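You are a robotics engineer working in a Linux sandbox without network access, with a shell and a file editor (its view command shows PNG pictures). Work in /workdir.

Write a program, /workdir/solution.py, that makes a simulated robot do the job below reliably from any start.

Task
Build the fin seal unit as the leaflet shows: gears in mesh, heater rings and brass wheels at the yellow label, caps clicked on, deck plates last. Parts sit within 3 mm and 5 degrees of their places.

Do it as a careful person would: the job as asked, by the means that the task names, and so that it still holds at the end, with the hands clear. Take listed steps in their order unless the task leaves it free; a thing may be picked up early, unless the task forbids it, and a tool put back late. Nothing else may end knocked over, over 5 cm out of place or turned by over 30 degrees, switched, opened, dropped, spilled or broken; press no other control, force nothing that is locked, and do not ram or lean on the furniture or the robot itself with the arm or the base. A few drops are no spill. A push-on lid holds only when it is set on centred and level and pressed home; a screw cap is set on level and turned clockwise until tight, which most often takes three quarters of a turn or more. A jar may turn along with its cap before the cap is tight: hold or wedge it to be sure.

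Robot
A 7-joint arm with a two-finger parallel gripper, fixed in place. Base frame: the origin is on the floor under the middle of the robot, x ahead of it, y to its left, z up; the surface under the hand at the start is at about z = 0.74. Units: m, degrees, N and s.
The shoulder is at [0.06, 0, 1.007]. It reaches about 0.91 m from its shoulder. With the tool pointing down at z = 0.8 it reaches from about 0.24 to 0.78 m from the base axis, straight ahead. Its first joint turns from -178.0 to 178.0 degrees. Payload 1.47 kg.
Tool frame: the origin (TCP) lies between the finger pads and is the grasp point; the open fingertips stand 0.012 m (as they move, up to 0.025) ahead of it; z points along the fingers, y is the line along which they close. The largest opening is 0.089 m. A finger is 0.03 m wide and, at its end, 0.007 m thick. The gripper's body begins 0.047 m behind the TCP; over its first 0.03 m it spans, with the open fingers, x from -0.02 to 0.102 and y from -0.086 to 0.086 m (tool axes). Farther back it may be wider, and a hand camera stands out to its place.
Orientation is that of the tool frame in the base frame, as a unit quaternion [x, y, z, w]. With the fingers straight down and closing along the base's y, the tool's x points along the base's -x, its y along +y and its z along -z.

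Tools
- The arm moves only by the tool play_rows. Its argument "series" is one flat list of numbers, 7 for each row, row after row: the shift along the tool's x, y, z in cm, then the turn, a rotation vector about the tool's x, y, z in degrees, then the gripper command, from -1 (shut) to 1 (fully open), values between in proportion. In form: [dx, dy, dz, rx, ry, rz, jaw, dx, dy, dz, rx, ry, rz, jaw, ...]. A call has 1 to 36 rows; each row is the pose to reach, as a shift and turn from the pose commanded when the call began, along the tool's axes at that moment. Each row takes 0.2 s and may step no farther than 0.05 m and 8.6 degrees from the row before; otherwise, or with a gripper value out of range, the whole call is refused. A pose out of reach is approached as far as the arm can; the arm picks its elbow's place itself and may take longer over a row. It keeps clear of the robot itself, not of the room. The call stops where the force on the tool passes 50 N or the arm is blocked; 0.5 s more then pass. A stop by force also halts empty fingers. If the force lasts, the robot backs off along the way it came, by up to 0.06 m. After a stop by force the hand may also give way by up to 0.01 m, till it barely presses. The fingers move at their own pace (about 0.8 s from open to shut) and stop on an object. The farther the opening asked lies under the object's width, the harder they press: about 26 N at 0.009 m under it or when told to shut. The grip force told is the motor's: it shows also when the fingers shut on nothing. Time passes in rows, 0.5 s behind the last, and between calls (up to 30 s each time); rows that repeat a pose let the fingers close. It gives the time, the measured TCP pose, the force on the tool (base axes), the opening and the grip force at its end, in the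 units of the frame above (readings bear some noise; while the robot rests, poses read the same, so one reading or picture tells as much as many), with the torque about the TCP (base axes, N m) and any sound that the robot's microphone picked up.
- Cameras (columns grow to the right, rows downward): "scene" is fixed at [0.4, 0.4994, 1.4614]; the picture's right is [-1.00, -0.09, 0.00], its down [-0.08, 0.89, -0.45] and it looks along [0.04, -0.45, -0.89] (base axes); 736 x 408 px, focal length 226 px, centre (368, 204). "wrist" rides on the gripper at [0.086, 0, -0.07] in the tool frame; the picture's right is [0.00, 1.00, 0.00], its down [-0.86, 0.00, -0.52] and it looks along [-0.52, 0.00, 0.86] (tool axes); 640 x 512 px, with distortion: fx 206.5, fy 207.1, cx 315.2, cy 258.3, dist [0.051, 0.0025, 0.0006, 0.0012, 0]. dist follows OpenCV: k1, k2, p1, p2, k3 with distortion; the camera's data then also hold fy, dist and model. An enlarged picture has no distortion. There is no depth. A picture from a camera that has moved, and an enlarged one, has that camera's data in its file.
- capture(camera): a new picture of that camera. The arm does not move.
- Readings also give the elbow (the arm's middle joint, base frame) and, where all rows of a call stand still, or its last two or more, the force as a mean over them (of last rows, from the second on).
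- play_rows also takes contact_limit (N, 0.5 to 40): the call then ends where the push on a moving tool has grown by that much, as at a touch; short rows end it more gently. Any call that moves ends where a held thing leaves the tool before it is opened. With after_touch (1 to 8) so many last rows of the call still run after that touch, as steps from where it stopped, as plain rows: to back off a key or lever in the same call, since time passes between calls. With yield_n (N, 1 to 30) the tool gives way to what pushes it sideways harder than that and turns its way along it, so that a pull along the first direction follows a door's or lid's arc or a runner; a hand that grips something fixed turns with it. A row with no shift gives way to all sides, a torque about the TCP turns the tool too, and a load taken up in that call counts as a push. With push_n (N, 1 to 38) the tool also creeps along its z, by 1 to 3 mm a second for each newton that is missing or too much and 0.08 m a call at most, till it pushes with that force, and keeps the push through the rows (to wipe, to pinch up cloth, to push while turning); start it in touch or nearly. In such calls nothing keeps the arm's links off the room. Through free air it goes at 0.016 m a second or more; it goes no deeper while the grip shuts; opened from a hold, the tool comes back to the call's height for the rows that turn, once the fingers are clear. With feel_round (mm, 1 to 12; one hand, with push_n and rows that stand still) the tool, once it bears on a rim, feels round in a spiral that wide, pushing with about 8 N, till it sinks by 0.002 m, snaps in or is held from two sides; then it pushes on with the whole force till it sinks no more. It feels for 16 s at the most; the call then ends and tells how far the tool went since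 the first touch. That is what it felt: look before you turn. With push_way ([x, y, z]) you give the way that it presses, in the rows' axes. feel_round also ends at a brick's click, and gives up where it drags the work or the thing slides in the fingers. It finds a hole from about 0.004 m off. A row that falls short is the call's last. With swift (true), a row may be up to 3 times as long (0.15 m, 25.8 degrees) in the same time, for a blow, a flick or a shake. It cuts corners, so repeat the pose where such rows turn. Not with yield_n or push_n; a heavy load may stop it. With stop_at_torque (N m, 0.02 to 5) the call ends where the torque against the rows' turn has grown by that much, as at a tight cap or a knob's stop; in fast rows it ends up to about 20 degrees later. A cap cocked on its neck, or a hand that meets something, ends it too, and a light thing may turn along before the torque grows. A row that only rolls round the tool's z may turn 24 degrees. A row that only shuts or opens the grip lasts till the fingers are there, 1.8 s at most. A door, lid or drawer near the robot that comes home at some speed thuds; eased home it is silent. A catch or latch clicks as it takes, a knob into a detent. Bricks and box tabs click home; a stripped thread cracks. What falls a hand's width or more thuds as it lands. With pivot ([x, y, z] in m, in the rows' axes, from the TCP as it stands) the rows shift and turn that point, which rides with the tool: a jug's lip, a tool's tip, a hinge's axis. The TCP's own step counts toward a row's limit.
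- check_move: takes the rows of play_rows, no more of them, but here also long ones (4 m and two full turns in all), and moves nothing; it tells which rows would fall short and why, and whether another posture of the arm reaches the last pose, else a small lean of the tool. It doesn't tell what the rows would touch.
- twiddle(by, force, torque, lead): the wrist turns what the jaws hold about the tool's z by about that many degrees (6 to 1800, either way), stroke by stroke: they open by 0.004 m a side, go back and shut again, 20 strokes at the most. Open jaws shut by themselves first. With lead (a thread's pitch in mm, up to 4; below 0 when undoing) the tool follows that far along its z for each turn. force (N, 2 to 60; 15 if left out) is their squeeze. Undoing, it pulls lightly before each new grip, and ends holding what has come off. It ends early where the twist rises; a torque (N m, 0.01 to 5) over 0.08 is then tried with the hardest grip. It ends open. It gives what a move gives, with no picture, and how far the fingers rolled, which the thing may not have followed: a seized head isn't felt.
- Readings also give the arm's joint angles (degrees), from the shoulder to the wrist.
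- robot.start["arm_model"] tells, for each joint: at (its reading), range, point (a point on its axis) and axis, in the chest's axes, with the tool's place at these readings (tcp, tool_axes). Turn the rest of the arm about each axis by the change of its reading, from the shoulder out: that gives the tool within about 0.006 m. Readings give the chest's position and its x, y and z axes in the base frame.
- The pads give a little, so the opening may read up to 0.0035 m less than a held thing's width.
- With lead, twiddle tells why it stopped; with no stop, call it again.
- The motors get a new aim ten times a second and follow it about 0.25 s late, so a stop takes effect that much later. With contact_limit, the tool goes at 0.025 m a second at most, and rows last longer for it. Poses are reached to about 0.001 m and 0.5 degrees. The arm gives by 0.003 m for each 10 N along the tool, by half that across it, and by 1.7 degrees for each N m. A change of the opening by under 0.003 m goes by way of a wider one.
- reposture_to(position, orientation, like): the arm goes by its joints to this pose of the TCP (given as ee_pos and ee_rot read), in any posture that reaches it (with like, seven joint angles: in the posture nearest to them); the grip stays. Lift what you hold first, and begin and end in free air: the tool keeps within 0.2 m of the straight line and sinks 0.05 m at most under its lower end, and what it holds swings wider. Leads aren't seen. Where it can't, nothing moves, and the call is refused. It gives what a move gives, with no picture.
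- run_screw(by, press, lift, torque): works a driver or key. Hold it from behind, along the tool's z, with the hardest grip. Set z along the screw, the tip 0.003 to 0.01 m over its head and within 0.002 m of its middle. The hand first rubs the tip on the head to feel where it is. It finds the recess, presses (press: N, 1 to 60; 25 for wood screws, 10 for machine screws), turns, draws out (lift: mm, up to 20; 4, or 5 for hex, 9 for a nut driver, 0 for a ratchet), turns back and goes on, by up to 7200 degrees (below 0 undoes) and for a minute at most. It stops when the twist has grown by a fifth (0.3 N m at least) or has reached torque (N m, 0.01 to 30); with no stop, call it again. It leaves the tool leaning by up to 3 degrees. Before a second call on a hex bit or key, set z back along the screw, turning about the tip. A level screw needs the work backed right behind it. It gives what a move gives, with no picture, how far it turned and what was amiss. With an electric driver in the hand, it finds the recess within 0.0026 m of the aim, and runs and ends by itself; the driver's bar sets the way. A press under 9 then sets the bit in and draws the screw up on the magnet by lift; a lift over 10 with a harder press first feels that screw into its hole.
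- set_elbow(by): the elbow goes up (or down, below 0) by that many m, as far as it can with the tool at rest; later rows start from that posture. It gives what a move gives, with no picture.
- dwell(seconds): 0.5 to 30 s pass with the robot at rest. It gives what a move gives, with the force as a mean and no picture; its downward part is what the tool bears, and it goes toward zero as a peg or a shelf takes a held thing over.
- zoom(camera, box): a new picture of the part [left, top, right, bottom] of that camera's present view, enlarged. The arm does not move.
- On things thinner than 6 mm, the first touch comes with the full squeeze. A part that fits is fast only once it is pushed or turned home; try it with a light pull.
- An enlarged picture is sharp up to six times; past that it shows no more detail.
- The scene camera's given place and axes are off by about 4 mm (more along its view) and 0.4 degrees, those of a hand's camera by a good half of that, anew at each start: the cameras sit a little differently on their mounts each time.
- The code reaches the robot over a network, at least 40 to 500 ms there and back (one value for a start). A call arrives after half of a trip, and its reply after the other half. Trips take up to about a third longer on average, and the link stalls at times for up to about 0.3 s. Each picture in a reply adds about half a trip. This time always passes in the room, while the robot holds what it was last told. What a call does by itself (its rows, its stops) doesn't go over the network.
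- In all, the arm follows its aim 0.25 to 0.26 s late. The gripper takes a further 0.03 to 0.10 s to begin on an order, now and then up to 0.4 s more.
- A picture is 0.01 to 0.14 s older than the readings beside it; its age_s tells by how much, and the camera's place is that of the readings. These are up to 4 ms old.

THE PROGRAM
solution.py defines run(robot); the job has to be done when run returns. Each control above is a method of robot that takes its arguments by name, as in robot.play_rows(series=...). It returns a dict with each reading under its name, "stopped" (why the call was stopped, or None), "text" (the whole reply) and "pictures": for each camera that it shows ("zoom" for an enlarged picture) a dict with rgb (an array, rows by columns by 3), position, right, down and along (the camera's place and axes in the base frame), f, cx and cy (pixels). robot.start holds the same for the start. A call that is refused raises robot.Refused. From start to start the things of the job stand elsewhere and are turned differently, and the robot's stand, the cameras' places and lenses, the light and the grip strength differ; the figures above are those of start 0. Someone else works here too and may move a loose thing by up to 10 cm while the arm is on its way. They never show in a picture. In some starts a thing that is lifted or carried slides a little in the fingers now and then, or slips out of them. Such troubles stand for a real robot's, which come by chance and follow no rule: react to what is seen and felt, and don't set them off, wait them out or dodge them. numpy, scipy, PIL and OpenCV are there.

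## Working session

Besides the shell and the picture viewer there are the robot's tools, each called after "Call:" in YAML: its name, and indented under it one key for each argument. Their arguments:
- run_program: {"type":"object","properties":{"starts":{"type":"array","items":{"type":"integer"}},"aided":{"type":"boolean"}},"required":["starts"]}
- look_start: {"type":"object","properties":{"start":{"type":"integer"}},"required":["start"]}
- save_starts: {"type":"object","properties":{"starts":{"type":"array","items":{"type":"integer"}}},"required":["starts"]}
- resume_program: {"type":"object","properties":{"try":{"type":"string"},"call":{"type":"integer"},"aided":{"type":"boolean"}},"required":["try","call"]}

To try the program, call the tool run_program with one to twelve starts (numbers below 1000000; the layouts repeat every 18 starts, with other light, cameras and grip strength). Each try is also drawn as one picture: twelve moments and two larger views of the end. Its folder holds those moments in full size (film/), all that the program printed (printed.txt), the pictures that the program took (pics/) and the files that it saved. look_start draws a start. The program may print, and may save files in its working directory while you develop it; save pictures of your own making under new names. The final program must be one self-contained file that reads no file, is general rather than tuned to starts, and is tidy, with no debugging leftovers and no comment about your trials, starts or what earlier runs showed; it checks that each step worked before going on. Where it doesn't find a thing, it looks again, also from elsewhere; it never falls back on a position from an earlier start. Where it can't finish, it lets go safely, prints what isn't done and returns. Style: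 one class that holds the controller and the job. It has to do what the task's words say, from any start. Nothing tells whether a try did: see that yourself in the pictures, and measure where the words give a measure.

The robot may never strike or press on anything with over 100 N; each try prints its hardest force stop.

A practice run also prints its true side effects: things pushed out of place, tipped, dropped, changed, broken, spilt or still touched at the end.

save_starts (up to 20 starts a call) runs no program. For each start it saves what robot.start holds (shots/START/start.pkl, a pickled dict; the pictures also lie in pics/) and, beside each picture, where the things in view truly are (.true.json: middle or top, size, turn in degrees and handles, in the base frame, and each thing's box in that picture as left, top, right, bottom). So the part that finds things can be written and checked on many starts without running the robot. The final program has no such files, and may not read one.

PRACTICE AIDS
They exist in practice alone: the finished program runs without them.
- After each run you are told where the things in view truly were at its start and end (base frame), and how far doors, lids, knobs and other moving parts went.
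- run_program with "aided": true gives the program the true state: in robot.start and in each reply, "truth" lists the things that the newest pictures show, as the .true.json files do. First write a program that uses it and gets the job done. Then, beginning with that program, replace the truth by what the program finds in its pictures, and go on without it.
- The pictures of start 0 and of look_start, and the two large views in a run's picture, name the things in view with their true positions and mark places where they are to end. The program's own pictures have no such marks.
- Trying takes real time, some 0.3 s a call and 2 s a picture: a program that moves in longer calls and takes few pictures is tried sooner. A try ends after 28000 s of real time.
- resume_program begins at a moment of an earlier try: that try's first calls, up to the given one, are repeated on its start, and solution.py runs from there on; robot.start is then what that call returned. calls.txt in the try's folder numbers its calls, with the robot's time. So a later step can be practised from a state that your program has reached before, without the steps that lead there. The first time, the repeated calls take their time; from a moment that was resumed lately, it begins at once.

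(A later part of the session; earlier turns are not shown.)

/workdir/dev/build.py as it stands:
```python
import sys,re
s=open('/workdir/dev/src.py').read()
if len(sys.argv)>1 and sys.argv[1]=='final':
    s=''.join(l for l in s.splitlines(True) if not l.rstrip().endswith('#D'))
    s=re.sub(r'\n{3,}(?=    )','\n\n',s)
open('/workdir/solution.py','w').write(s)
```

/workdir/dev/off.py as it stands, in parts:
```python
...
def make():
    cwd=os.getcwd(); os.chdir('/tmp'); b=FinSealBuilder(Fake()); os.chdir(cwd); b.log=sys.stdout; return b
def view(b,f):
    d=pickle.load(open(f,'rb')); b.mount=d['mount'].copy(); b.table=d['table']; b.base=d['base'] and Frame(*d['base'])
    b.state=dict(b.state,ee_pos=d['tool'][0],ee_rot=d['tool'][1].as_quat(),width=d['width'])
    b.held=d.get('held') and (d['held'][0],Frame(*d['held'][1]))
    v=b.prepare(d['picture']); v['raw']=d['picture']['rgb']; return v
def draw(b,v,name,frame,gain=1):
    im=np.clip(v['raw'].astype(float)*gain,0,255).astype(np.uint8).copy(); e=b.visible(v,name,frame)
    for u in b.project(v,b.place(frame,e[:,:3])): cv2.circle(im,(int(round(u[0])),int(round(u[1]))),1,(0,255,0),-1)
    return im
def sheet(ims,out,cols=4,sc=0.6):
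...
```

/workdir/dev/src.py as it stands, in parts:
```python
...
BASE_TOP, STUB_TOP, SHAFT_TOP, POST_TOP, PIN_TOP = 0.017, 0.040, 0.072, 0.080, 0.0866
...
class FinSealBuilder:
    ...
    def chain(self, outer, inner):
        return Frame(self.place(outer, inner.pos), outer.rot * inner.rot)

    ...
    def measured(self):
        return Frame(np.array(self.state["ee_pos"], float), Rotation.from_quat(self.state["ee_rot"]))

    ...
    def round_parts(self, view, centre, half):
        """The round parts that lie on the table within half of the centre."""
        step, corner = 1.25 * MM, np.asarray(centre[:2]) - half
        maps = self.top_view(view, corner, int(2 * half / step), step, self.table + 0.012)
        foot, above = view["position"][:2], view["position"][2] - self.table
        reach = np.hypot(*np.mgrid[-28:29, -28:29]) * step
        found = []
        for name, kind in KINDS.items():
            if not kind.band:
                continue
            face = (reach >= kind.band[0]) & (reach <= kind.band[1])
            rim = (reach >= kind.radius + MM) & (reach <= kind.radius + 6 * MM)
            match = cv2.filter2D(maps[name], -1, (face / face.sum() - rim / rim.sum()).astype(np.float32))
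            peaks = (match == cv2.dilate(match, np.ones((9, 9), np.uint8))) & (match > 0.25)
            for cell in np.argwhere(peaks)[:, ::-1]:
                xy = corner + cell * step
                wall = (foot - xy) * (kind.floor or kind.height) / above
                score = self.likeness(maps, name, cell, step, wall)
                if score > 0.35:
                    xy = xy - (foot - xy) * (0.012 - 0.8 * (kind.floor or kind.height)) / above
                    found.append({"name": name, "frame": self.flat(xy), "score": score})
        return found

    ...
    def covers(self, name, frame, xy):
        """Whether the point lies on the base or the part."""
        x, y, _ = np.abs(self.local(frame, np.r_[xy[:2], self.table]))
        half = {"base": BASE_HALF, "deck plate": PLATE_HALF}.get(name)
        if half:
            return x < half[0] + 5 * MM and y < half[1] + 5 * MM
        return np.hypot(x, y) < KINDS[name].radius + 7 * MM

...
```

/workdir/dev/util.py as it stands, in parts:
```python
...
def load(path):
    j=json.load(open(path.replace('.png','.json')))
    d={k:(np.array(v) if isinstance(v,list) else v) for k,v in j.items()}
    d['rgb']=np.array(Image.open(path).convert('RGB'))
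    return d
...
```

View /workdir/pics/a.png

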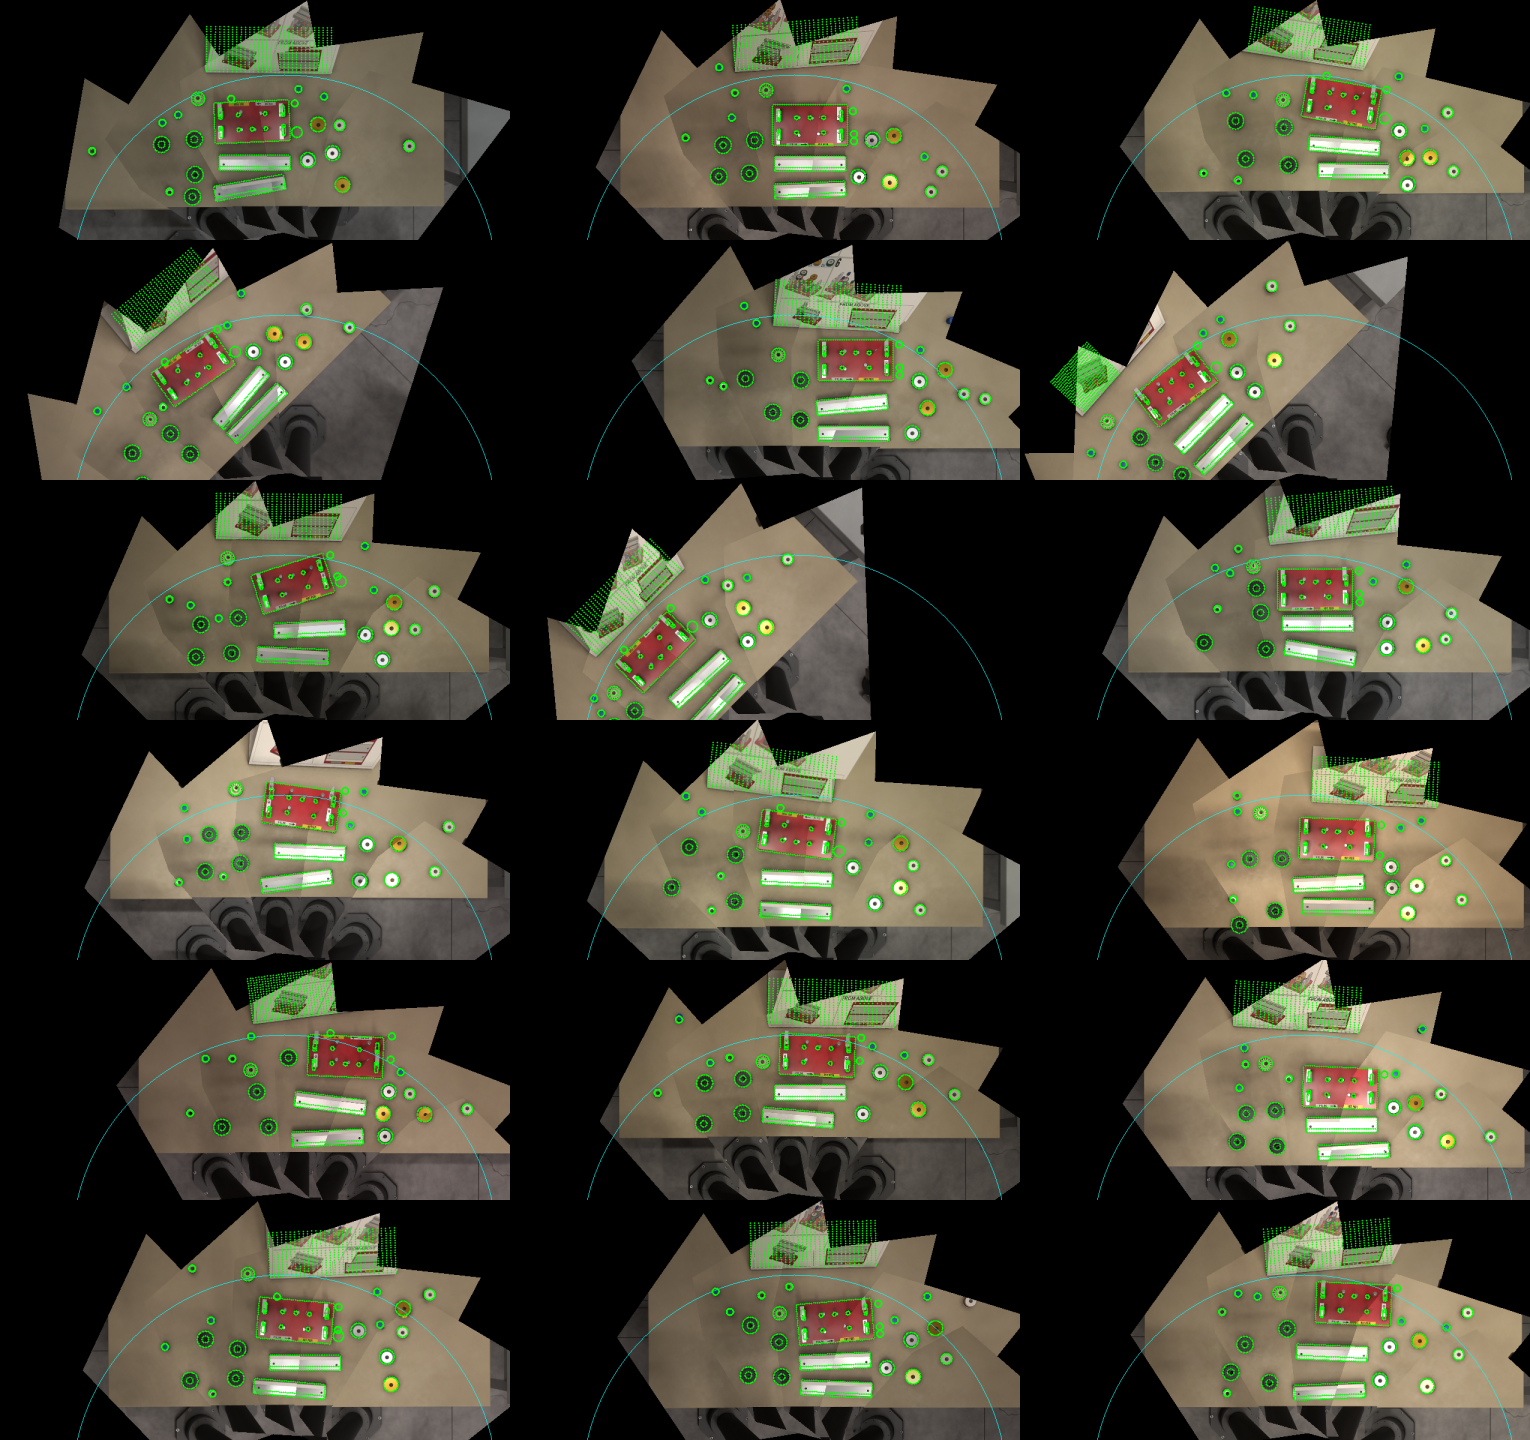

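```bash
cd /workdir; python3 - <<'E'
s=open('dev/src.py').read()
s=s.replace('''                if score > 0.35:
                    xy =''','''                on_post = self.covers("base", self.base, xy + (foot - xy) * (POST_TOP - 0.012) / above)
                if score > (0.7 if on_post else 0.4):
                    xy =''')
open('dev/src.py','w').write(s)
E
python3 dev/build.py
```

```text
(no output)
```

Call:
run_program:
  starts: [1]

```text
start 1: the program ran to its end; ended at 651 s after 560 calls; force stops 0; side effects: none; picture: runs/010_start1/film.png
truly, at the start (base frame, m): fin seal base middle [0.6, -0.05, 0.783], turned -90.0 degrees; steel gear middle [0.439, 0.155, 0.749], turned -126.0 degrees; plain spacer middle [0.558, 0.366, 0.747], turned 157.0 degrees; green pulling wheel middle [0.431, -0.213, 0.746], turned 178.0 degrees; steel gear middle [0.432, 0.255, 0.749], turned -91.0 degrees; plain spacer middle [0.708, 0.202, 0.747], turned -45.0 degrees; green pulling wheel middle [0.553, -0.255, 0.746], turned -165.0 degrees; steel gear middle [0.552, 0.135, 0.749], turned 80.0 degrees; heater ring middle [0.381, -0.454, 0.747], turned 171.0 degrees; brass sealing wheel middle [0.412, -0.317, 0.746], turned -90.0 degrees; steel gear middle [0.535, 0.242, 0.749], turned -169.0 degrees; heater ring middle [0.448, -0.491, 0.747], turned -88.0 degrees; brass sealing wheel middle [0.567, -0.331, 0.746], turned -107.0 degrees; nylon idler gear middle [0.718, 0.096, 0.749], turned 115.0 degrees; deck plate middle [0.387, -0.05, 0.75], turned -88.0 degrees; deck plate middle [0.476, -0.05, 0.75], turned -90.0 degrees
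truly, at the end (base frame, m): fin seal base middle [0.6, -0.05, 0.783], turned -90.0 degrees; steel gear middle [0.575, -0.095, 0.766], turned -165.0 degrees; steel gear middle [0.575, -0.005, 0.766], turned -126.0 degrees; green pulling wheel middle [0.625, -0.005, 0.796], turned -55.0 degrees; steel gear middle [0.625, -0.095, 0.766], turned 63.0 degrees; heater ring middle [0.625, -0.095, 0.783], turned -87.0 degrees; brass sealing wheel middle [0.625, -0.095, 0.796], turned 44.0 degrees; steel gear middle [0.625, -0.005, 0.766], turned 153.0 degrees; nylon idler gear middle [0.625, -0.05, 0.766], turned 112.0 degrees; deck plate middle [0.572, -0.051, 0.83], turned 90.0 degrees; deck plate middle [0.628, -0.05, 0.83], turned -90.0 degrees; fin seal leaflet middle [0.893, -0.001, 0.873], turned -86.0 degrees
```

```bash
cd /workdir; cut -c1-230 runs/010_start1/log.txt | sed -n '1,75p'
```

```text
[5s p0]    posture None [-30.4, 20.1, 3.5, 72.5, -1.1, 87.7, -89.2]
[7s p1]    posture None [-7.9, 19.8, 3.1, 72.7, -1.0, 87.5, -89.2]
[8s p2]    posture None [15.2, 19.9, 1.5, 72.7, -0.5, 87.4, -89.5]
[10s p3]    posture None [37.1, 19.8, 1.5, 72.7, -0.6, 87.5, -89.6]
[12s p4]    posture None [58.7, 20.0, 1.8, 72.6, -0.6, 87.7, -89.7]
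[16s p5]    posture None [-52.6, 19.9, 4.1, 72.7, -1.5, 87.6, -89.1]
[17s p6]    posture None [-70.2, 19.7, -2.2, 72.9, 1.1, 87.5, -90.4]
[17s p7] base 0.618 [604.1 -48.1 740. ] [0.   0.56]
[17s p7] leaflet [784.1 203.9] [ 816.1 -212.1] [1.   0.08 0.  ]
[17s p7] map [('deck ', 0.88, 476, -48), ('deck ', 0.86, 384, -52), ('steel', 1.0, 439, 157), ('steel', 1.0, 431, 258), ('steel', 1.0, 553, 138), ('steel', 1.0, 535, 244), ('brass', 0.98, 570, -331), ('brass', 0.98, 414, -317), ('
[39s p7]    posture None [-13.9, 19.9, 8.1, 90.1, -2.7, 70.4, -140.5]
[50s p12] calibrated 0.857 [599.54 -50.35 738.88] -90.084 [ 0.03  0.32 -0.16] [0.5  0.46 3.07]
[50s p12] == Slot(name='steel gear', xy=(0.045, -0.025), z=0.017, turn=0)
[50s p12] grasp way [-90.   0.] rating 7.494 r 0.41
[55s p12]    posture None [19.4, -4.3, 3.2, 137.4, 0.1, 46.8, 90.2]
[55s p13] sight [('steel', 0.93), ('steel', 0.83), ('steel', 0.8)]
[55s p13] grasp way [-90.   0.] rating 7.65 r 0.409
[59s p14] measured steel gear 0.855 [438.52 155.7  738.88] 0.264 moved [ 0.77 -1.05  0.  ]
[66s p14] gripped 0.021 28.1 [-0.1, 0.0, 0.2] [0.0, -0.04, 0.04] [-0.81  0.41  0.26]
[66s p15] place rating 0.229
[70s p16] base 0.91 [-0.07 -0.05  0.  ] 0.153
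[74s p17] hold 0.801 [0.07 0.27 0.  ] 0.023 w 0.021
[74s p17] over [-0.24 -0.55 -0.1 ] -93.438 [0.7, 18.4, -12.0, 113.9, 4.8, 48.2, 89.9]
[76s p17]   down [ -0.14  -0.22 -44.9 ] [2.2, 0.8, -1.3] [0.04, -0.05, 0.0] {}
[77s p17]   down [ -0.45  -0.48 -30.5 ] [-0.3, 0.4, -1.2] [0.03, 0.0, 0.02] {}
[78s p17]   down [ -0.52  -0.58 -14.6 ] [0.4, 0.8, -1.0] [0.0, 0.03, 0.01] {}
[79s p17]   down [-0.17 -0.27 -0.2 ] [-0.5, 0.5, -1.1] [-0.01, 0.03, 0.01] {}
[80s p17]    stopped: stopped in row 1: the force on the tool changed by as much as was asked; the commanded pose now lies on the row's line, as far along as the tool got F [-0.1, 0.5, -0.1] [2.3, 25.2, -13.4, 115.7, 8.6, 40.1, 87
[80s p17]   down [ 0.07 -0.54 -0.1 ] [-0.1, 0.5, -0.1] [0.03, -0.05, -0.03] {}
[82s p18] == Slot(name='steel gear', xy=(0.045, 0.025), z=0.017, turn=9)
[82s p18] grasp way [90.  0.] rating 7.1 r 0.512
[90s p18]    posture None [-7.8, 14.9, 24.9, 115.2, -7.9, 51.4, -84.4]
[90s p19] sight [('steel', 0.99), ('steel', 0.48), ('cap', 0.99)]
[90s p19] grasp way [90.  0.] rating 7.65 r 0.509
[93s p19]    posture None [-8.1, 14.4, 24.7, 115.7, -7.5, 51.3, -84.5]
[96s p20] measured steel gear 0.798 [551.38 134.75 738.88] 7.709 moved [0.39 0.48 0.  ]
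[104s p20] gripped 0.021 28.2 [-0.8, 1.0, 2.6] [-0.03, 0.0, 0.0] [-0.07  0.06  0.26]
[104s p21] place rating 0.238
[107s p22] base 0.698 [-0.34 -0.03  0.  ] -0.041
[110s p23] hold 0.78 [-1.07 -0.05 -0.  ] 2.004 w 0.021
[110s p23] over [-0.12 -0.18  0.2 ] 97.897 [-23.3, 27.6, 15.9, 100.7, -9.1, 53.1, -92.1]
[112s p23]   down [  0.29   0.02 -46.3 ] [2.2, -0.7, 0.5] [0.01, -0.09, -0.03] {}
[113s p23]   down [  0.26   0.14 -29.8 ] [0.7, 0.6, -1.8] [0.01, -0.07, -0.02] {}
[114s p23]   down [ -0.05   0.57 -15.7 ] [0.4, 0.4, -0.3] [0.0, -0.03, 0.0] {}
[115s p23]   down [ 0.12  0.18 -0.8 ] [1.5, 2.2, -1.3] [0.05, -0.05, -0.03] {}
[116s p23]    stopped: stopped in row 1: the force on the tool changed by as much as was asked; the commanded pose now lies on the row's line, as far along as the tool got F [0.3, 0.6, 0.4] [-22.5, 33.3, 14.6, 102.7, -11.1, 45.5, 
[116s p23]   down [0.02 0.28 0.2 ] [0.3, 0.6, 0.4] [0.02, 0.0, -0.04] {}
[119s p24] == Slot(name='steel gear', xy=(-0.045, -0.025), z=0.017, turn=0)
[119s p24] grasp way [90.  0.] rating 7.627 r 0.449
[124s p24]    posture None [32.2, 2.5, 2.0, 129.5, -0.1, 47.8, -90.0]
[124s p25] sight [('steel', 0.72), ('steel', 0.97)]
[124s p25] grasp way [90.  0.] rating 7.65 r 0.45
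[128s p26] measured steel gear 0.793 [431.99 255.03 738.88] 16.561 moved [0.52 1.29 0.  ]
[134s p26] gripped 0.022 27.9 [0.5, 0.8, 0.7] [0.0, -0.02, 0.0] [ 0.65 -0.18 -0.44]
[134s p27] place rating -0.363
[138s p28] base 0.918 [0.36 0.25 0.  ] -0.085
[143s p29] hold 0.812 [-0.21 -0.05 -0.  ] 0.182 w 0.022
[143s p29] over [ 0.74 -0.27 -0.5 ] 90.314 [13.0, 17.2, -14.5, 116.1, 5.9, 47.2, -94.3]
[144s p29]   down [ -0.5   -0.05 -45.  ] [3.0, -0.8, -1.5] [-0.02, -0.1, 0.03] {}
[145s p29]   down [ -0.51   0.32 -28.5 ] [1.0, -0.7, -2.0] [-0.04, -0.06, 0.0] {}
[146s p29]   down [ -0.13   0.19 -13.7 ] [2.0, -2.1, -0.5] [-0.05, -0.07, 0.0] {}
[148s p29]   down [-0.14  0.36  0.  ] [0.5, -0.4, 0.7] [-0.08, 0.01, 0.02] {}
[149s p29]    stopped: stopped in row 1: the force on the tool changed by as much as was asked; the commanded pose now lies on the row's line, as far along as the tool got F [0.4, -0.1, 1.4] [11.4, 23.8, -12.6, 117.9, 8.5, 39.1, -
[149s p29]   down [-0.24  0.26 -0.  ] [0.4, -0.1, 1.4] [-0.04, -0.01, -0.01] {}
[151s p30] == Slot(name='steel gear', xy=(-0.045, 0.025), z=0.017, turn=9)
[151s p30] grasp way [90.  0.] rating 7.65 r 0.53
[154s p31] sight [('steel', 0.99), ('cap', 0.99)]
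[154s p31] grasp way [90.  0.] rating 7.65 r 0.533
[159s p32] measured steel gear 0.787 [535.09 241.39 738.88] 10.978 moved [-0.45  0.18  0.  ]
[165s p32] gripped 0.021 27.7 [-0.3, 0.2, 0.5] [0.02, 0.04, -0.02] [ 1.19  1.16 -0.04]
[165s p33] place rating -0.138
[169s p34] base 0.788 [-0.07  0.27  0.  ] 0.057
[174s p35] hold 0.5 [ 0.02 -0.24 -0.  ] 0.701 w 0.021
[174s p35] over [-0.16  0.46 -0.1 ] 79.506 [11.8, 25.8, -13.9, 103.2, 7.0, 51.9, -84.1]
[175s p35]   down [ -0.49   0.29 -44.8 ] [1.9, -2.0, -0.1] [-0.06, -0.06, -0.03] {}
```

View /workdir/runs/010_start1/film.png

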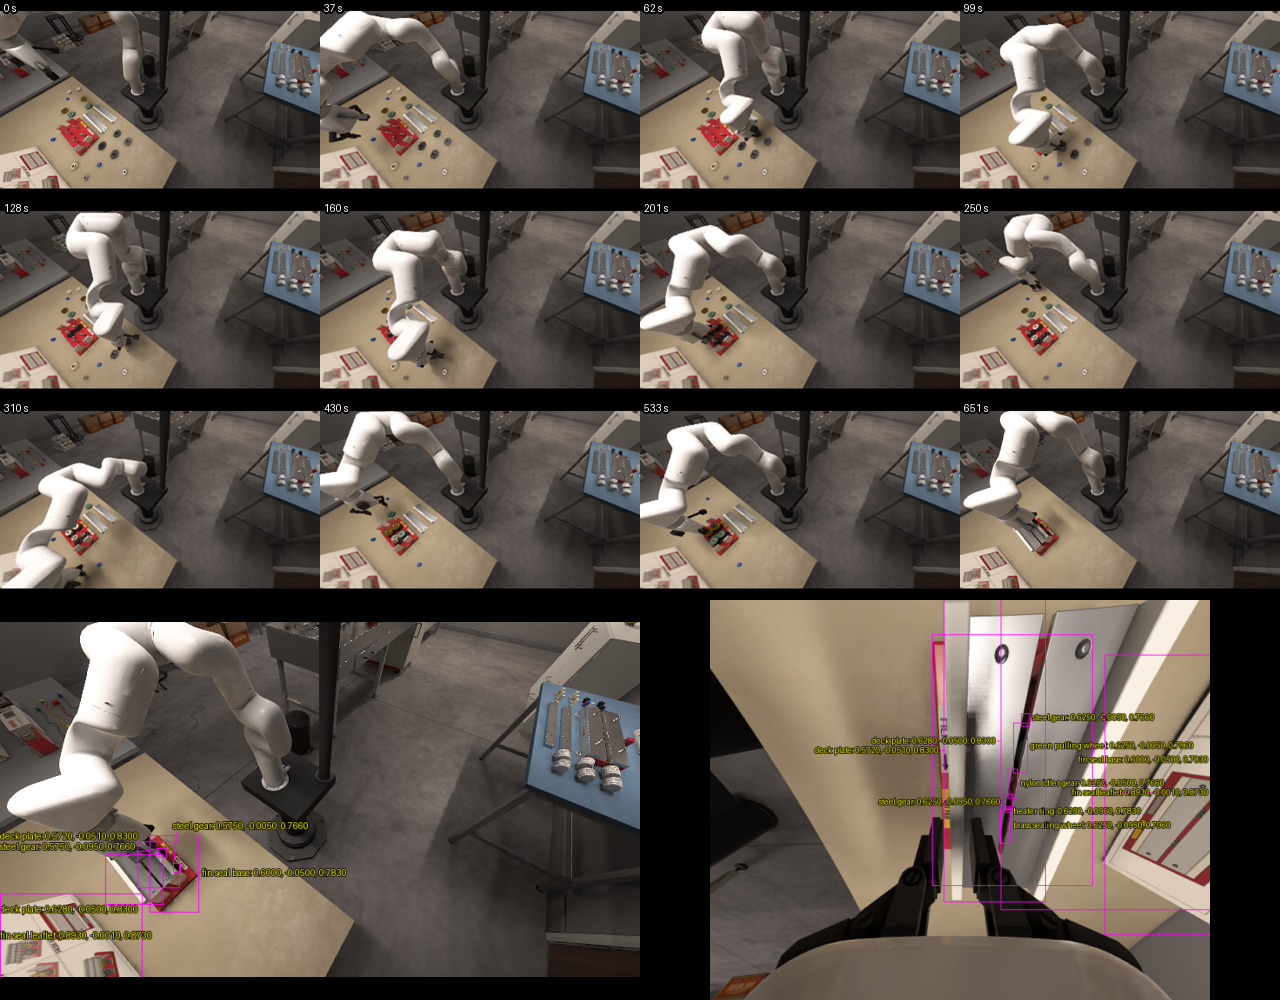

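```bash
cd /workdir; cut -c1-200 runs/010_start1/log.txt | sed -n '76,400p' | grep -v -e posture -e 'grasp way' -e stopped: -e sight -e 'down \[.* -[1-4][0-9]\.' | sed 's/Slot(name=//' | cut -c1-330 | head -150
```

```text
[179s p35]   down [ 0.03  0.18 -7.9 ] [1.5, -3.0, -0.7] [-0.08, -0.03, 0.01] {}
[181s p36] == 'idler', xy=(0.0, 0.025), z=0.017, turn=0)
[187s p38] measured idler 0.619 [717.78  95.48 738.88] 2.483 moved [0.43 0.24 0.  ]
[193s p38] gripped 0.021 28.2 [0.4, -0.3, 1.1] [0.02, 0.02, 0.0] [-0.09  0.48  1.36]
[193s p39] place rating 5.662
[197s p40] base 0.784 [-0.21 -0.07  0.  ] 0.012
[204s p41] hold 0.776 [-0.  -0.1  0. ] 4.109 w 0.02
[204s p41] over [ 0.02 -0.06  1.  ] 100.54 [3.5, 29.2, -9.9, 102.8, 6.7, 49.3, -105.4]
[206s p41]   down [-0.46  0.6  -6.71] [-0.5, -0.3, 0.5] [-0.02, -0.01, -0.01] {}
[209s p42] == 'heater ring', xy=(0.045, -0.025), z=0.036, turn=0)
[219s p44] measured heater ring 0.569 [ 447.62 -490.67  738.88] 0.0 moved [0.67 0.75 0.  ]
[223s p44] gripped 0.035 28.2 [-0.4, 0.1, 0.0] [0.0, -0.04, 0.03] [ 0.36  0.38 -0.12]
[223s p45] place rating 7.116
[228s p46] base 0.773 [0.   0.16 0.  ] 0.075
[233s p47] hold 0.586 [-0.25  0.12  0.  ] 0.0 w 0.035
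[233s p47] over [-0.4  -0.24  0.6 ] -40.976 [-6.0, 18.9, -4.8, 114.2, 2.2, 47.1, 39.2]
[237s p47]   down [ 0.34 -0.33 -0.1 ] [0.1, 1.5, 0.7] [-0.01, 0.02, 0.02] {}
[239s p48] == 'heater ring', xy=(0.045, 0.025), z=0.036, turn=0)
[249s p50] measured heater ring 0.67 [ 380.92 -453.98  738.88] 0.0 moved [-1.05 -0.39  0.  ]
[255s p50] gripped 0.034 27.8 [0.8, 0.0, 0.6] [0.0, -0.02, -0.04] [-0.54  0.74  0.48]
[255s p51] place rating 4.429
[260s p52] base 0.771 [-0.02  0.19  0.  ] 0.087
[266s p53] hold 0.516 [-0.64  0.07 -0.  ] 0.0 w 0.034
[266s p53] over [-0.34  0.01  0.6 ] -33.302 [-12.3, 27.2, 3.0, 101.4, -1.8, 51.3, 34.2]
[270s p53]   down [ 0.   -0.52 -0.  ] [0.0, -1.9, 5.0] [-0.05, 0.06, 0.02] {}
[270s p53]   down [ 0.   -0.52 -0.  ] [-0.4, 0.5, 1.4] [-0.1, 0.01, 0.02] {}
[273s p54] == 'spacer', xy=(-0.045, -0.025), z=0.036, turn=0)
[281s p56] measured spacer 0.436 [557.29 365.56 738.88] 0.0 moved [-0.36 -0.49  0.  ]
[288s p56] gripped 0.021 28.3 [0.2, -0.3, 0.8] [0.03, -0.02, -0.01] [-0.21  0.85  0.37]
[288s p57] place rating 7.96
[292s p58] base 0.727 [0.05 0.25 0.  ] -0.089
[297s p59] hold 0.674 [-0.46  0.36  0.  ] 0.0 w 0.021
[297s p59] over [-0.17 -0.39 -0.31] -86.868 [13.9, 18.2, -15.4, 115.9, 6.6, 47.1, 82.2]
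[301s p59]   down [-0.21 -0.03  0.3 ] [2.4, 1.2, -0.4] [-0.03, -0.02, -0.03] {}
[303s p60] == 'spacer', xy=(-0.045, 0.025), z=0.036, turn=0)
[310s p62] measured spacer 0.777 [707.8  202.25 738.88] 0.0 moved [ 0.86 -0.87  0.  ]
[316s p62] gripped 0.021 28.1 [-0.6, -0.2, 0.2] [0.01, 0.02, -0.03] [ 0.83 -0.14 -1.04]
[316s p63] place rating 7.998
[319s p64] base 0.711 [ 0.47 -0.35  0.  ] -0.075
[324s p65] hold 0.841 [0.55 0.35 0.  ] 0.0 w 0.021
[324s p65] over [ 0.44 -0.66 -0.01] -89.813 [12.8, 27.1, -15.0, 102.7, 8.5, 52.0, 84.5]
[328s p65]   down [-0.95 -0.24  0.1 ] [-0.1, 1.9, 5.3] [0.05, -0.02, -0.03] {}
[329s p65]   down [-0.85 -0.34  0.1 ] [-2.8, 2.7, 11.7] [0.06, 0.12, 0.0] {}
[332s p66] == 'brass wheel', xy=(0.045, -0.025), z=0.05, turn=0)
[341s p68] measured brass wheel 0.903 [ 566.79 -331.01  738.88] 0.0 moved [0.35 0.34 0.  ]
[348s p68] gripped 0.049 27.8 [-0.2, 0.1, 0.5] [-0.02, 0.0, -0.02] [ 0.54  0.62 -0.04]
[348s p69] place rating 7.364
[352s p70] base 0.85 [0.03 0.04 0.  ] -0.081
[358s p71] hold 0.5 [0.06 0.27 0.  ] 0.0 w 0.049
[358s p71] over [-0.28 -0.55 -0.4 ] -139.02 [-9.0, 19.3, -1.2, 113.9, -0.3, 47.4, 139.3]
[360s p71]   down [-0.93  0.06  0.09] [2.0, -1.1, -2.3] [-0.03, -0.03, 0.02] {}
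[363s p72] == 'brass wheel', xy=(0.045, 0.025), z=0.05, turn=0)
[370s p74] measured brass wheel 0.919 [ 411.44 -316.86  738.88] 0.0 moved [0.53 0.76 0.  ]
[377s p74] gripped 0.05 27.4 [0.7, 0.0, -0.6] [0.0, 0.0, -0.01] [0.69 0.8  0.55]
[377s p75] place rating 6.908
[383s p76] base 0.467 [-0.1   0.04  0.  ] 0.032
[388s p77] hold 0.266 [-0.02  0.17  0.  ] 0.0 w 0.05
[388s p77] over [0.28 0.31 0.6 ] 11.149 [-25.6, 28.7, 18.5, 101.1, -11.1, 52.5, -4.2]
[391s p77]   down [ 1.53 -0.36  0.09] [-0.7, -1.3, 2.6] [-0.06, 0.02, 0.0] {}
[392s p77]   down [ 1.53 -0.36  0.09] [-0.2, -0.3, 1.2] [-0.04, 0.04, 0.03] {}
[394s p78] == 'green wheel', xy=(-0.045, -0.025), z=0.05, turn=0)
[403s p80] measured green wheel 0.554 [ 430.52 -213.35  738.88] 0.0 moved [0.05 0.07 0.  ]
[410s p80] gripped 0.049 27.0 [0.0, -0.2, 0.6] [-0.01, 0.0, 0.01] [-0.18 -0.21 -0.15]
[410s p81] place rating 7.383
[414s p82] base 0.727 [-0.42 -0.03  0.  ] 0.032
[419s p83] hold 0.657 [-0.    0.06  0.  ] 0.0 w 0.049
[419s p83] over [ 0.07 -0.65  0.8 ] 42.482 [-26.1, 19.6, 27.0, 116.1, -11.8, 46.8, -34.3]
[422s p83]   down [-0.45  0.17 -0.2 ] [-1.9, 0.1, 6.8] [0.04, 0.11, 0.01] {}
[423s p83]   down [-0.23  0.37 -0.2 ] [0.0, 0.1, 0.8] [0.03, -0.01, -0.03] {}
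[425s p84] == 'green wheel', xy=(-0.045, 0.025), z=0.05, turn=0)
[435s p86] measured green wheel 0.605 [ 552.93 -255.3   738.88] 0.0 moved [ 0.04 -0.1   0.  ]
[443s p86] gripped 0.049 27.6 [-0.2, 0.0, 1.9] [-0.03, -0.01, 0.0] [1.38 0.04 0.85]
[443s p87] place rating 6.925
[448s p88] base 0.452 [0.19 0.14 0.  ] 0.06
[453s p89] hold 0.295 [-0.02  0.02  0.  ] 0.0 w 0.049
[453s p89] over [-0.32  0.37 -0.  ] -7.301 [-18.2, 27.0, 19.9, 104.1, -11.1, 50.5, 14.3]
[457s p90] == 'cap', xy=(0.045, -0.025), z=0.063, turn=0)
[465s p92] measured cap 0.422 [795.18 253.37 738.88] 0.0 moved [-0.9  -1.47  0.  ]
[471s p92] gripped 0.021 27.8 [0.1, -0.5, 0.0] [0.01, -0.01, 0.03] [0.94 0.04 0.35]
[491s p95] measured cap 0.508 [681.44 280.84 738.88] 0.0 moved [0.42 0.87 0.  ]
[497s p95] gripped 0.022 27.9 [0.2, 0.0, -0.1] [0.01, 0.0, 0.0] [ 0.33  0.87 -0.64]
[497s p96] place rating 7.174
[502s p97] base 0.812 [ 0.06 -0.09  0.  ] -0.078
[508s p98] hold 0.615 [ 0.04  0.32 -0.  ] 0.0 w 0.022
[508s p98] over [ 0.06  0.65 -0.3 ] -153.641 [6.3, 19.6, -17.8, 114.5, 7.6, 46.6, 147.9]
[510s p98]   down [-0.91 -0.28 -1.8 ] [-1.8, 0.4, 4.8] [0.04, 0.05, -0.02] {}
[510s p98]   down [-0.59 -0.29 -0.7 ] [-7.3, 3.3, 16.5] [0.09, 0.22, -0.05] {'heard': 'snap'}
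[510s p98] time_s: 510.3
ee_pos: [0.5754, -0.0952, 0.8294]
ee_rot: [-0.142, 0.99, -0.002, 0.005]
wrist_force: [-7.3, 3.3, 16.5]
moment: [0.09, 0.22, -0.05]
width: 0.022
grasp_force: 27.5
joint angles: [6.0, 21.0, -17.4, 115.0, 8.7, 44.6, 147.2]
elbow: [0.2129, -0.0013, 1.2599]
joints allow a turn about the tool's z of: [30.0, -360.0]
chest position: [-0.0004, -0.0, 1.007]
chest axes: [[1.0, 0.0, 0.0005], [0.0, 1.0, -0.0001], [-0.0005, 0.0001, 1.0]]
heard: snap
[513s p99] == 'cap', xy=(0.045, 0.025), z=0.063, turn=0)
[520s p101] measured cap 0.586 [ 724.43 -172.44  738.88] 0.0 moved [0.21 0.89 0.  ]
[526s p101] gripped 0.022 27.9 [-0.4, 0.2, 0.2] [-0.01, -0.03, -0.01] [-0.58 -0.39 -0.13]
[526s p102] place rating 7.18
[530s p103] base 0.727 [ 0.03 -0.08  0.  ] -0.031
[535s p104] hold 0.549 [ 0.37  0.23 -0.  ] 0.0 w 0.022
[535s p104] over [ 0.47  0.3  -0.91] -153.036 [6.0, 28.3, -17.8, 101.8, 10.2, 51.3, 146.4]
[536s p104]   down [-0.45 -0.42 -1.69] [0.2, 1.1, 4.0] [0.05, 0.01, -0.04] {}
[537s p104]   down [-0.63 -0.16 -0.69] [-5.0, 2.5, 10.9] [0.12, 0.11, -0.01] {'heard': 'snap'}
[537s p104] time_s: 536.8
ee_pos: [0.6245, -0.0953, 0.8299]
ee_rot: [-0.152, 0.988, -0.003, 0.003]
wrist_force: [-5.0, 2.5, 10.9]
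moment: [0.12, 0.11, -0.01]
width: 0.0219
grasp_force: 27.8
joint angles: [5.8, 29.4, -17.5, 102.3, 10.9, 49.5, 145.8]
elbow: [0.2483, 0.0043, 1.2407]
joints allow a turn about the tool's z of: [50.0, -360.0]
chest position: [-0.0002, -0.0, 1.007]
chest axes: [[1.0, 0.0, 0.0003], [0.0, 1.0, -0.0001], [-0.0003, 0.0001, 1.0]]
heard: snap
[539s p105] == 'cap', xy=(-0.045, -0.025), z=0.063, turn=0)
[547s p107] measured cap 0.431 [ 495.93 -433.13  738.88] 0.0 moved [-0.34  1.09  0.  ]
[554s p107] gripped 0.021 27.8 [-0.1, 0.5, 1.3] [0.01, 0.01, -0.02] [ 0.29 -0.33 -1.04]
[554s p108] place rating 7.042
[559s p109] base 0.492 [ 0.28 -0.34  0.  ] -0.033
[564s p110] hold 0.708 [-0.95  0.02 -0.  ] 0.0 w 0.021
[564s p110] over [-0.58 -0.49 -0.5 ] -16.318 [-25.5, 19.0, 26.0, 116.9, -10.7, 45.7, 23.6]
[566s p110]   down [ 0.57 -0.25 -1.9 ] [0.1, -0.4, 5.1] [0.01, 0.01, -0.01] {}
[566s p110]   down [ 0.76 -0.3  -0.8 ] [-3.6, -0.8, 14.3] [-0.04, 0.15, 0.06] {'heard': 'snap'}
[566s p110] time_s: 566.3
ee_pos: [0.5751, -0.0053, 0.8291]
ee_rot: [0.989, -0.147, 0.006, -0.004]
wrist_force: [-3.6, -0.8, 14.3]
moment: [-0.04, 0.15, 0.06]
width: 0.0214
grasp_force: 27.8
joint angles: [-27.0, 20.8, 27.7, 117.3, -13.1, 44.1, 25.3]
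elbow: [0.2021, -0.0447, 1.2632]
joints allow a turn about the tool's z of: [160.0, -230.0]
chest position: [-0.0002, -0.0001, 1.007]
chest axes: [[1.0, 0.0, 0.0004], [0.0, 1.0, 0.0], [-0.0004, 0.0, 1.0]]
heard: snap
[569s p111] == 'cap', xy=(-0.045, 0.025), z=0.063, turn=0)
[577s p113] measured cap 0.552 [625.01 211.96 738.88] 0.0 moved [-0.52  0.67  0.  ]
[581s p113] gripped 0.022 27.8 [0.2, -0.6, 1.0] [-0.02, -0.01, 0.03] [ 0.14  0.58 -0.34]
[581s p114] place rating 7.023
[585s p115] base 0.515 [0.42 0.06 0.  ] 0.033
[588s p116] hold 0.56 [0.07 0.08 0.  ] 0.0 w 0.022
```

```bash
cd /workdir; cat > dev/sh.py <<'E'
from off import *
run,tag=sys.argv[1:3]; cols=int(sys.argv[3]) if len(sys.argv)>3 else 5; sc=float(sys.argv[4]) if len(sys.argv)>4 else 0.5
fs=[]
for t in tag.split(','):
    if t[0].isdigit():
        a,_,b=t.partition('-'); fs+=[f for k in range(int(a),int(b or a)+1) for f in glob.glob(f'runs/{run}/v{k:03d}_*.pkl')]
    else: fs+=sorted(glob.glob(f'runs/{run}/v*_{t}.pkl'))
sheet([(pickle.load(open(f,'rb'))['picture']['rgb'],os.path.basename(f)[:-4]) for f in fs],'pics/a.png',cols,sc)
E
python3 dev/sh.py 010_start1 after; du -sh runs/010_start1; df -h /workdir | tail -1
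```

```text
174M	runs/010_start1
/dev/vda        252G  1.8G   80G   3% /
```

View /workdir/pics/a.png

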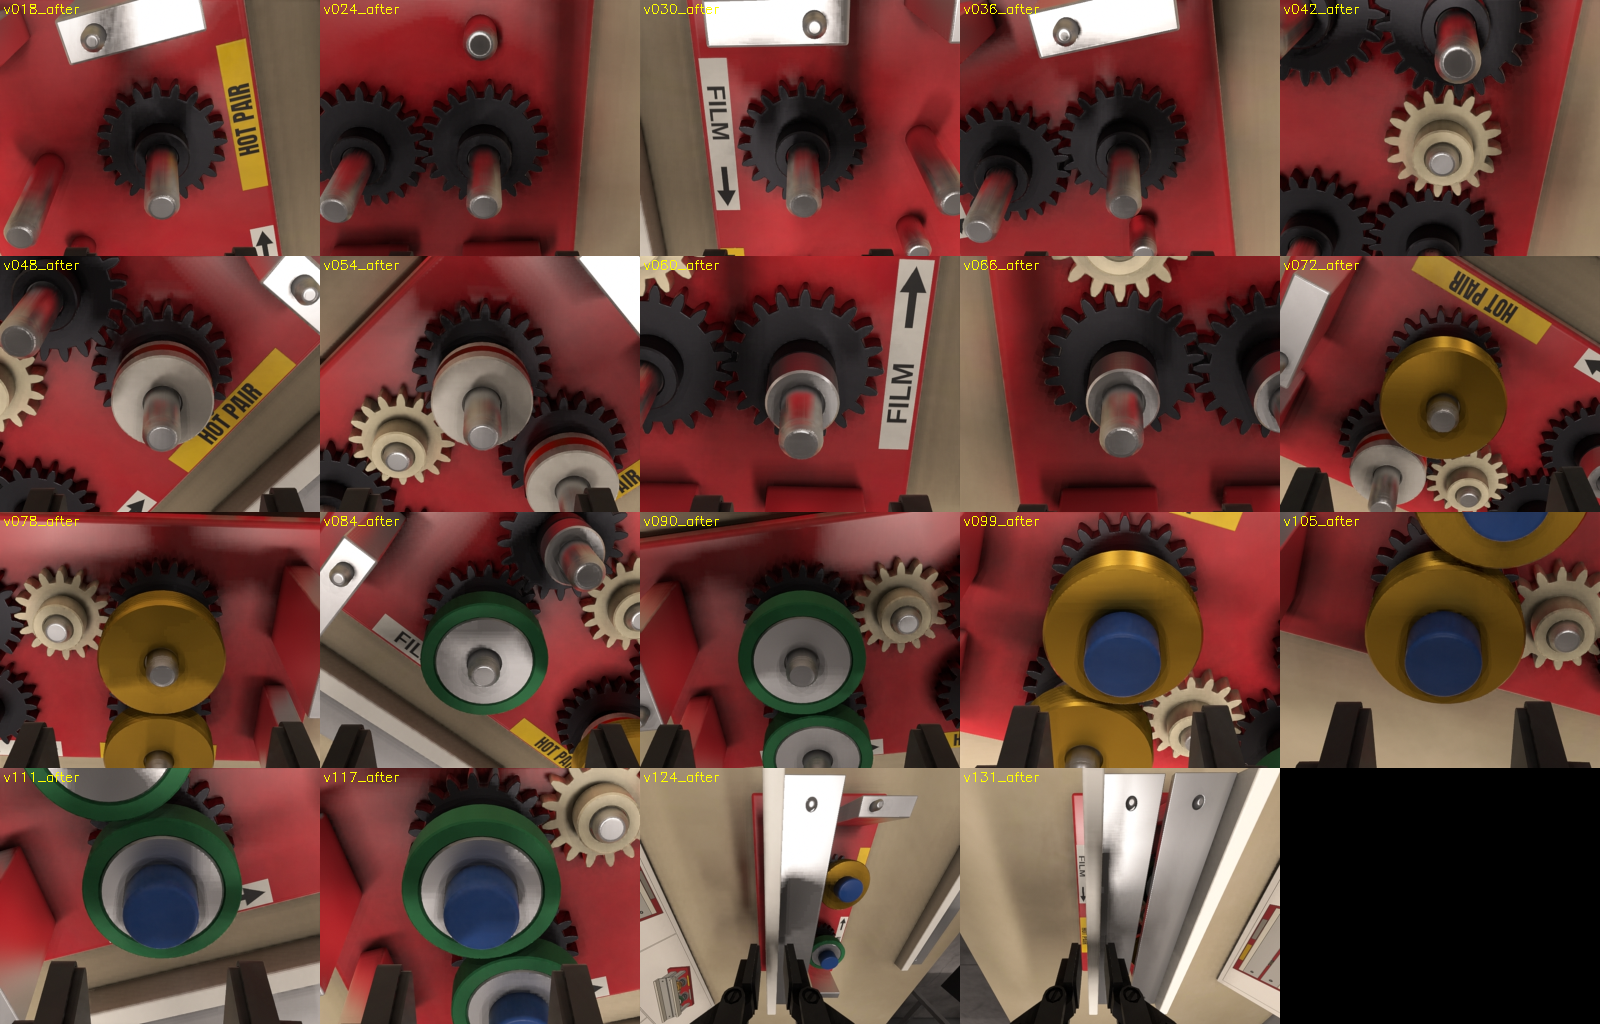

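```bash
cd /workdir; sed -n '/deck plate., xy/,$p' runs/010_start1/log.txt | cut -c1-190; grep -A12 "p90\] ==" runs/010_start1/log.txt | cut -c1-170; cat > dev/e4.py <<'E'
from off import *
b=make(); ims=[]
for f in sorted(glob.glob(f'runs/{sys.argv[1]}/v*_hold.pkl')):
    v=view(b,f); name,hold=b.held; fr=b.chain(b.measured(),hold)
    ims.append((draw(b,v,name,fr,1.3),os.path.basename(f)))
sheet(ims,'pics/a.png',5,0.55)
E
python3 dev/e4.py 010_start1
```

```text
[593s p117] == Slot(name='deck plate', xy=(0.0, 0.028059999999999998), z=0.08, turn=0)
[593s p117] grasp way [276.58   0.  ] rating 7.376 r 0.419
[596s p118] sight [('steel', 0.57), ('steel', 0.54), ('deck ', 0.86), ('deck ', 0.86)]
[596s p119] grasp way [-83.14   0.  ] rating 2.174 r 0.418
[602s p120] measured deck plate 0.908 [475.67 -50.18 738.88] -90.008 moved [ 0.1  -0.01  0.  ]
[608s p120] gripped 0.012 28.0 [-0.3, -0.8, 0.4] [0.15, -0.04, 0.0] [ 0.48 -0.12 -0.79]
[608s p121] place rating 7.943
[611s p122] base 0.338 [-0.03 -0.46  0.  ] 0.19
[616s p123] hold 0.863 [0.48 0.63 0.  ] 0.447 w 0.012
[616s p123] over [ 0.44 -0.79 -0.6 ] -84.813 [-0.5, 28.6, -5.1, 96.2, 3.0, 55.4, 82.9]
[618s p123]    stopped: stopped in row 1: the force on the tool changed by as much as was asked; the commanded pose now lies on the row's line, as far along as the tool got F [2.8, -0.8, -2.
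[618s p123]   down [ 0.46 -0.   -2.8 ] [2.8, -0.8, -2.5] [-0.07, -0.1, -0.25] {}
[619s p124] == Slot(name='deck plate', xy=(0.0, -0.028059999999999998), z=0.08, turn=180)
[619s p124] grasp way [-78.49   0.  ] rating 7.508 r 0.332
[622s p125] sight [('steel', 0.61), ('deck ', 0.82)]
[622s p126] grasp way [-79.32   0.  ] rating 7.543 r 0.33
[627s p127] measured deck plate 0.901 [386.74 -50.43 738.88] -88.134 moved [0.03 0.17 0.  ]
[634s p127] gripped 0.012 28.3 [0.5, -0.4, -0.3] [-0.01, -0.03, -0.02] [ 1.06 -1.24 -1.49]
[634s p128] place rating 7.414
[641s p129] base 0.213 [0.02 0.24 0.  ] 0.003
[646s p130] hold 0.848 [ 0.23 -0.17  0.  ] -0.02 w 0.012
[646s p130] over [ 0.46 -1.02 -0.8 ] 95.934 [1.6, 12.8, -7.9, 119.7, 2.4, 47.8, -97.6]
[647s p130]    stopped: stopped in row 1: the force on the tool changed by as much as was asked; the commanded pose now lies on the row's line, as far along as the tool got F [-1.0, 0.0, 0.7
[647s p130]   down [-0.06  0.82 -0.3 ] [-1.0, 0.0, 0.7] [-0.3, 0.06, -0.06] {}
[457s p90] == Slot(name='cap', xy=(0.045, -0.025), z=0.063, turn=0)
[457s p90] grasp way [-30.  40.] rating 0.283 r 0.777
[460s p91] sight [('cap', 0.95)]
[460s p91] grasp way [-30.  40.] rating 0.353 r 0.779
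[465s p92] measured cap 0.422 [795.18 253.37 738.88] 0.0 moved [-0.9  -1.47  0.  ]
[471s p92] gripped 0.021 27.8 [0.1, -0.5, 0.0] [0.01, -0.01, 0.03] [0.94 0.04 0.35]
[480s p93] put down [681.21 280.79 738.58] [37.1, 43.2, -14.1, 99.3, -69.8, 13.4, 101.0]
[483s p93] grasp way [-90.   0.] rating 7.471 r 0.682
[486s p94] sight [('cap', 0.91), ('cap', 0.99)]
[486s p94] grasp way [-90.   0.] rating 7.65 r 0.681
[491s p95] measured cap 0.508 [681.44 280.84 738.88] 0.0 moved [0.42 0.87 0.  ]
[497s p95] gripped 0.022 27.9 [0.2, 0.0, -0.1] [0.01, 0.0, 0.0] [ 0.33  0.87 -0.64]
[497s p96] place rating 7.174
```

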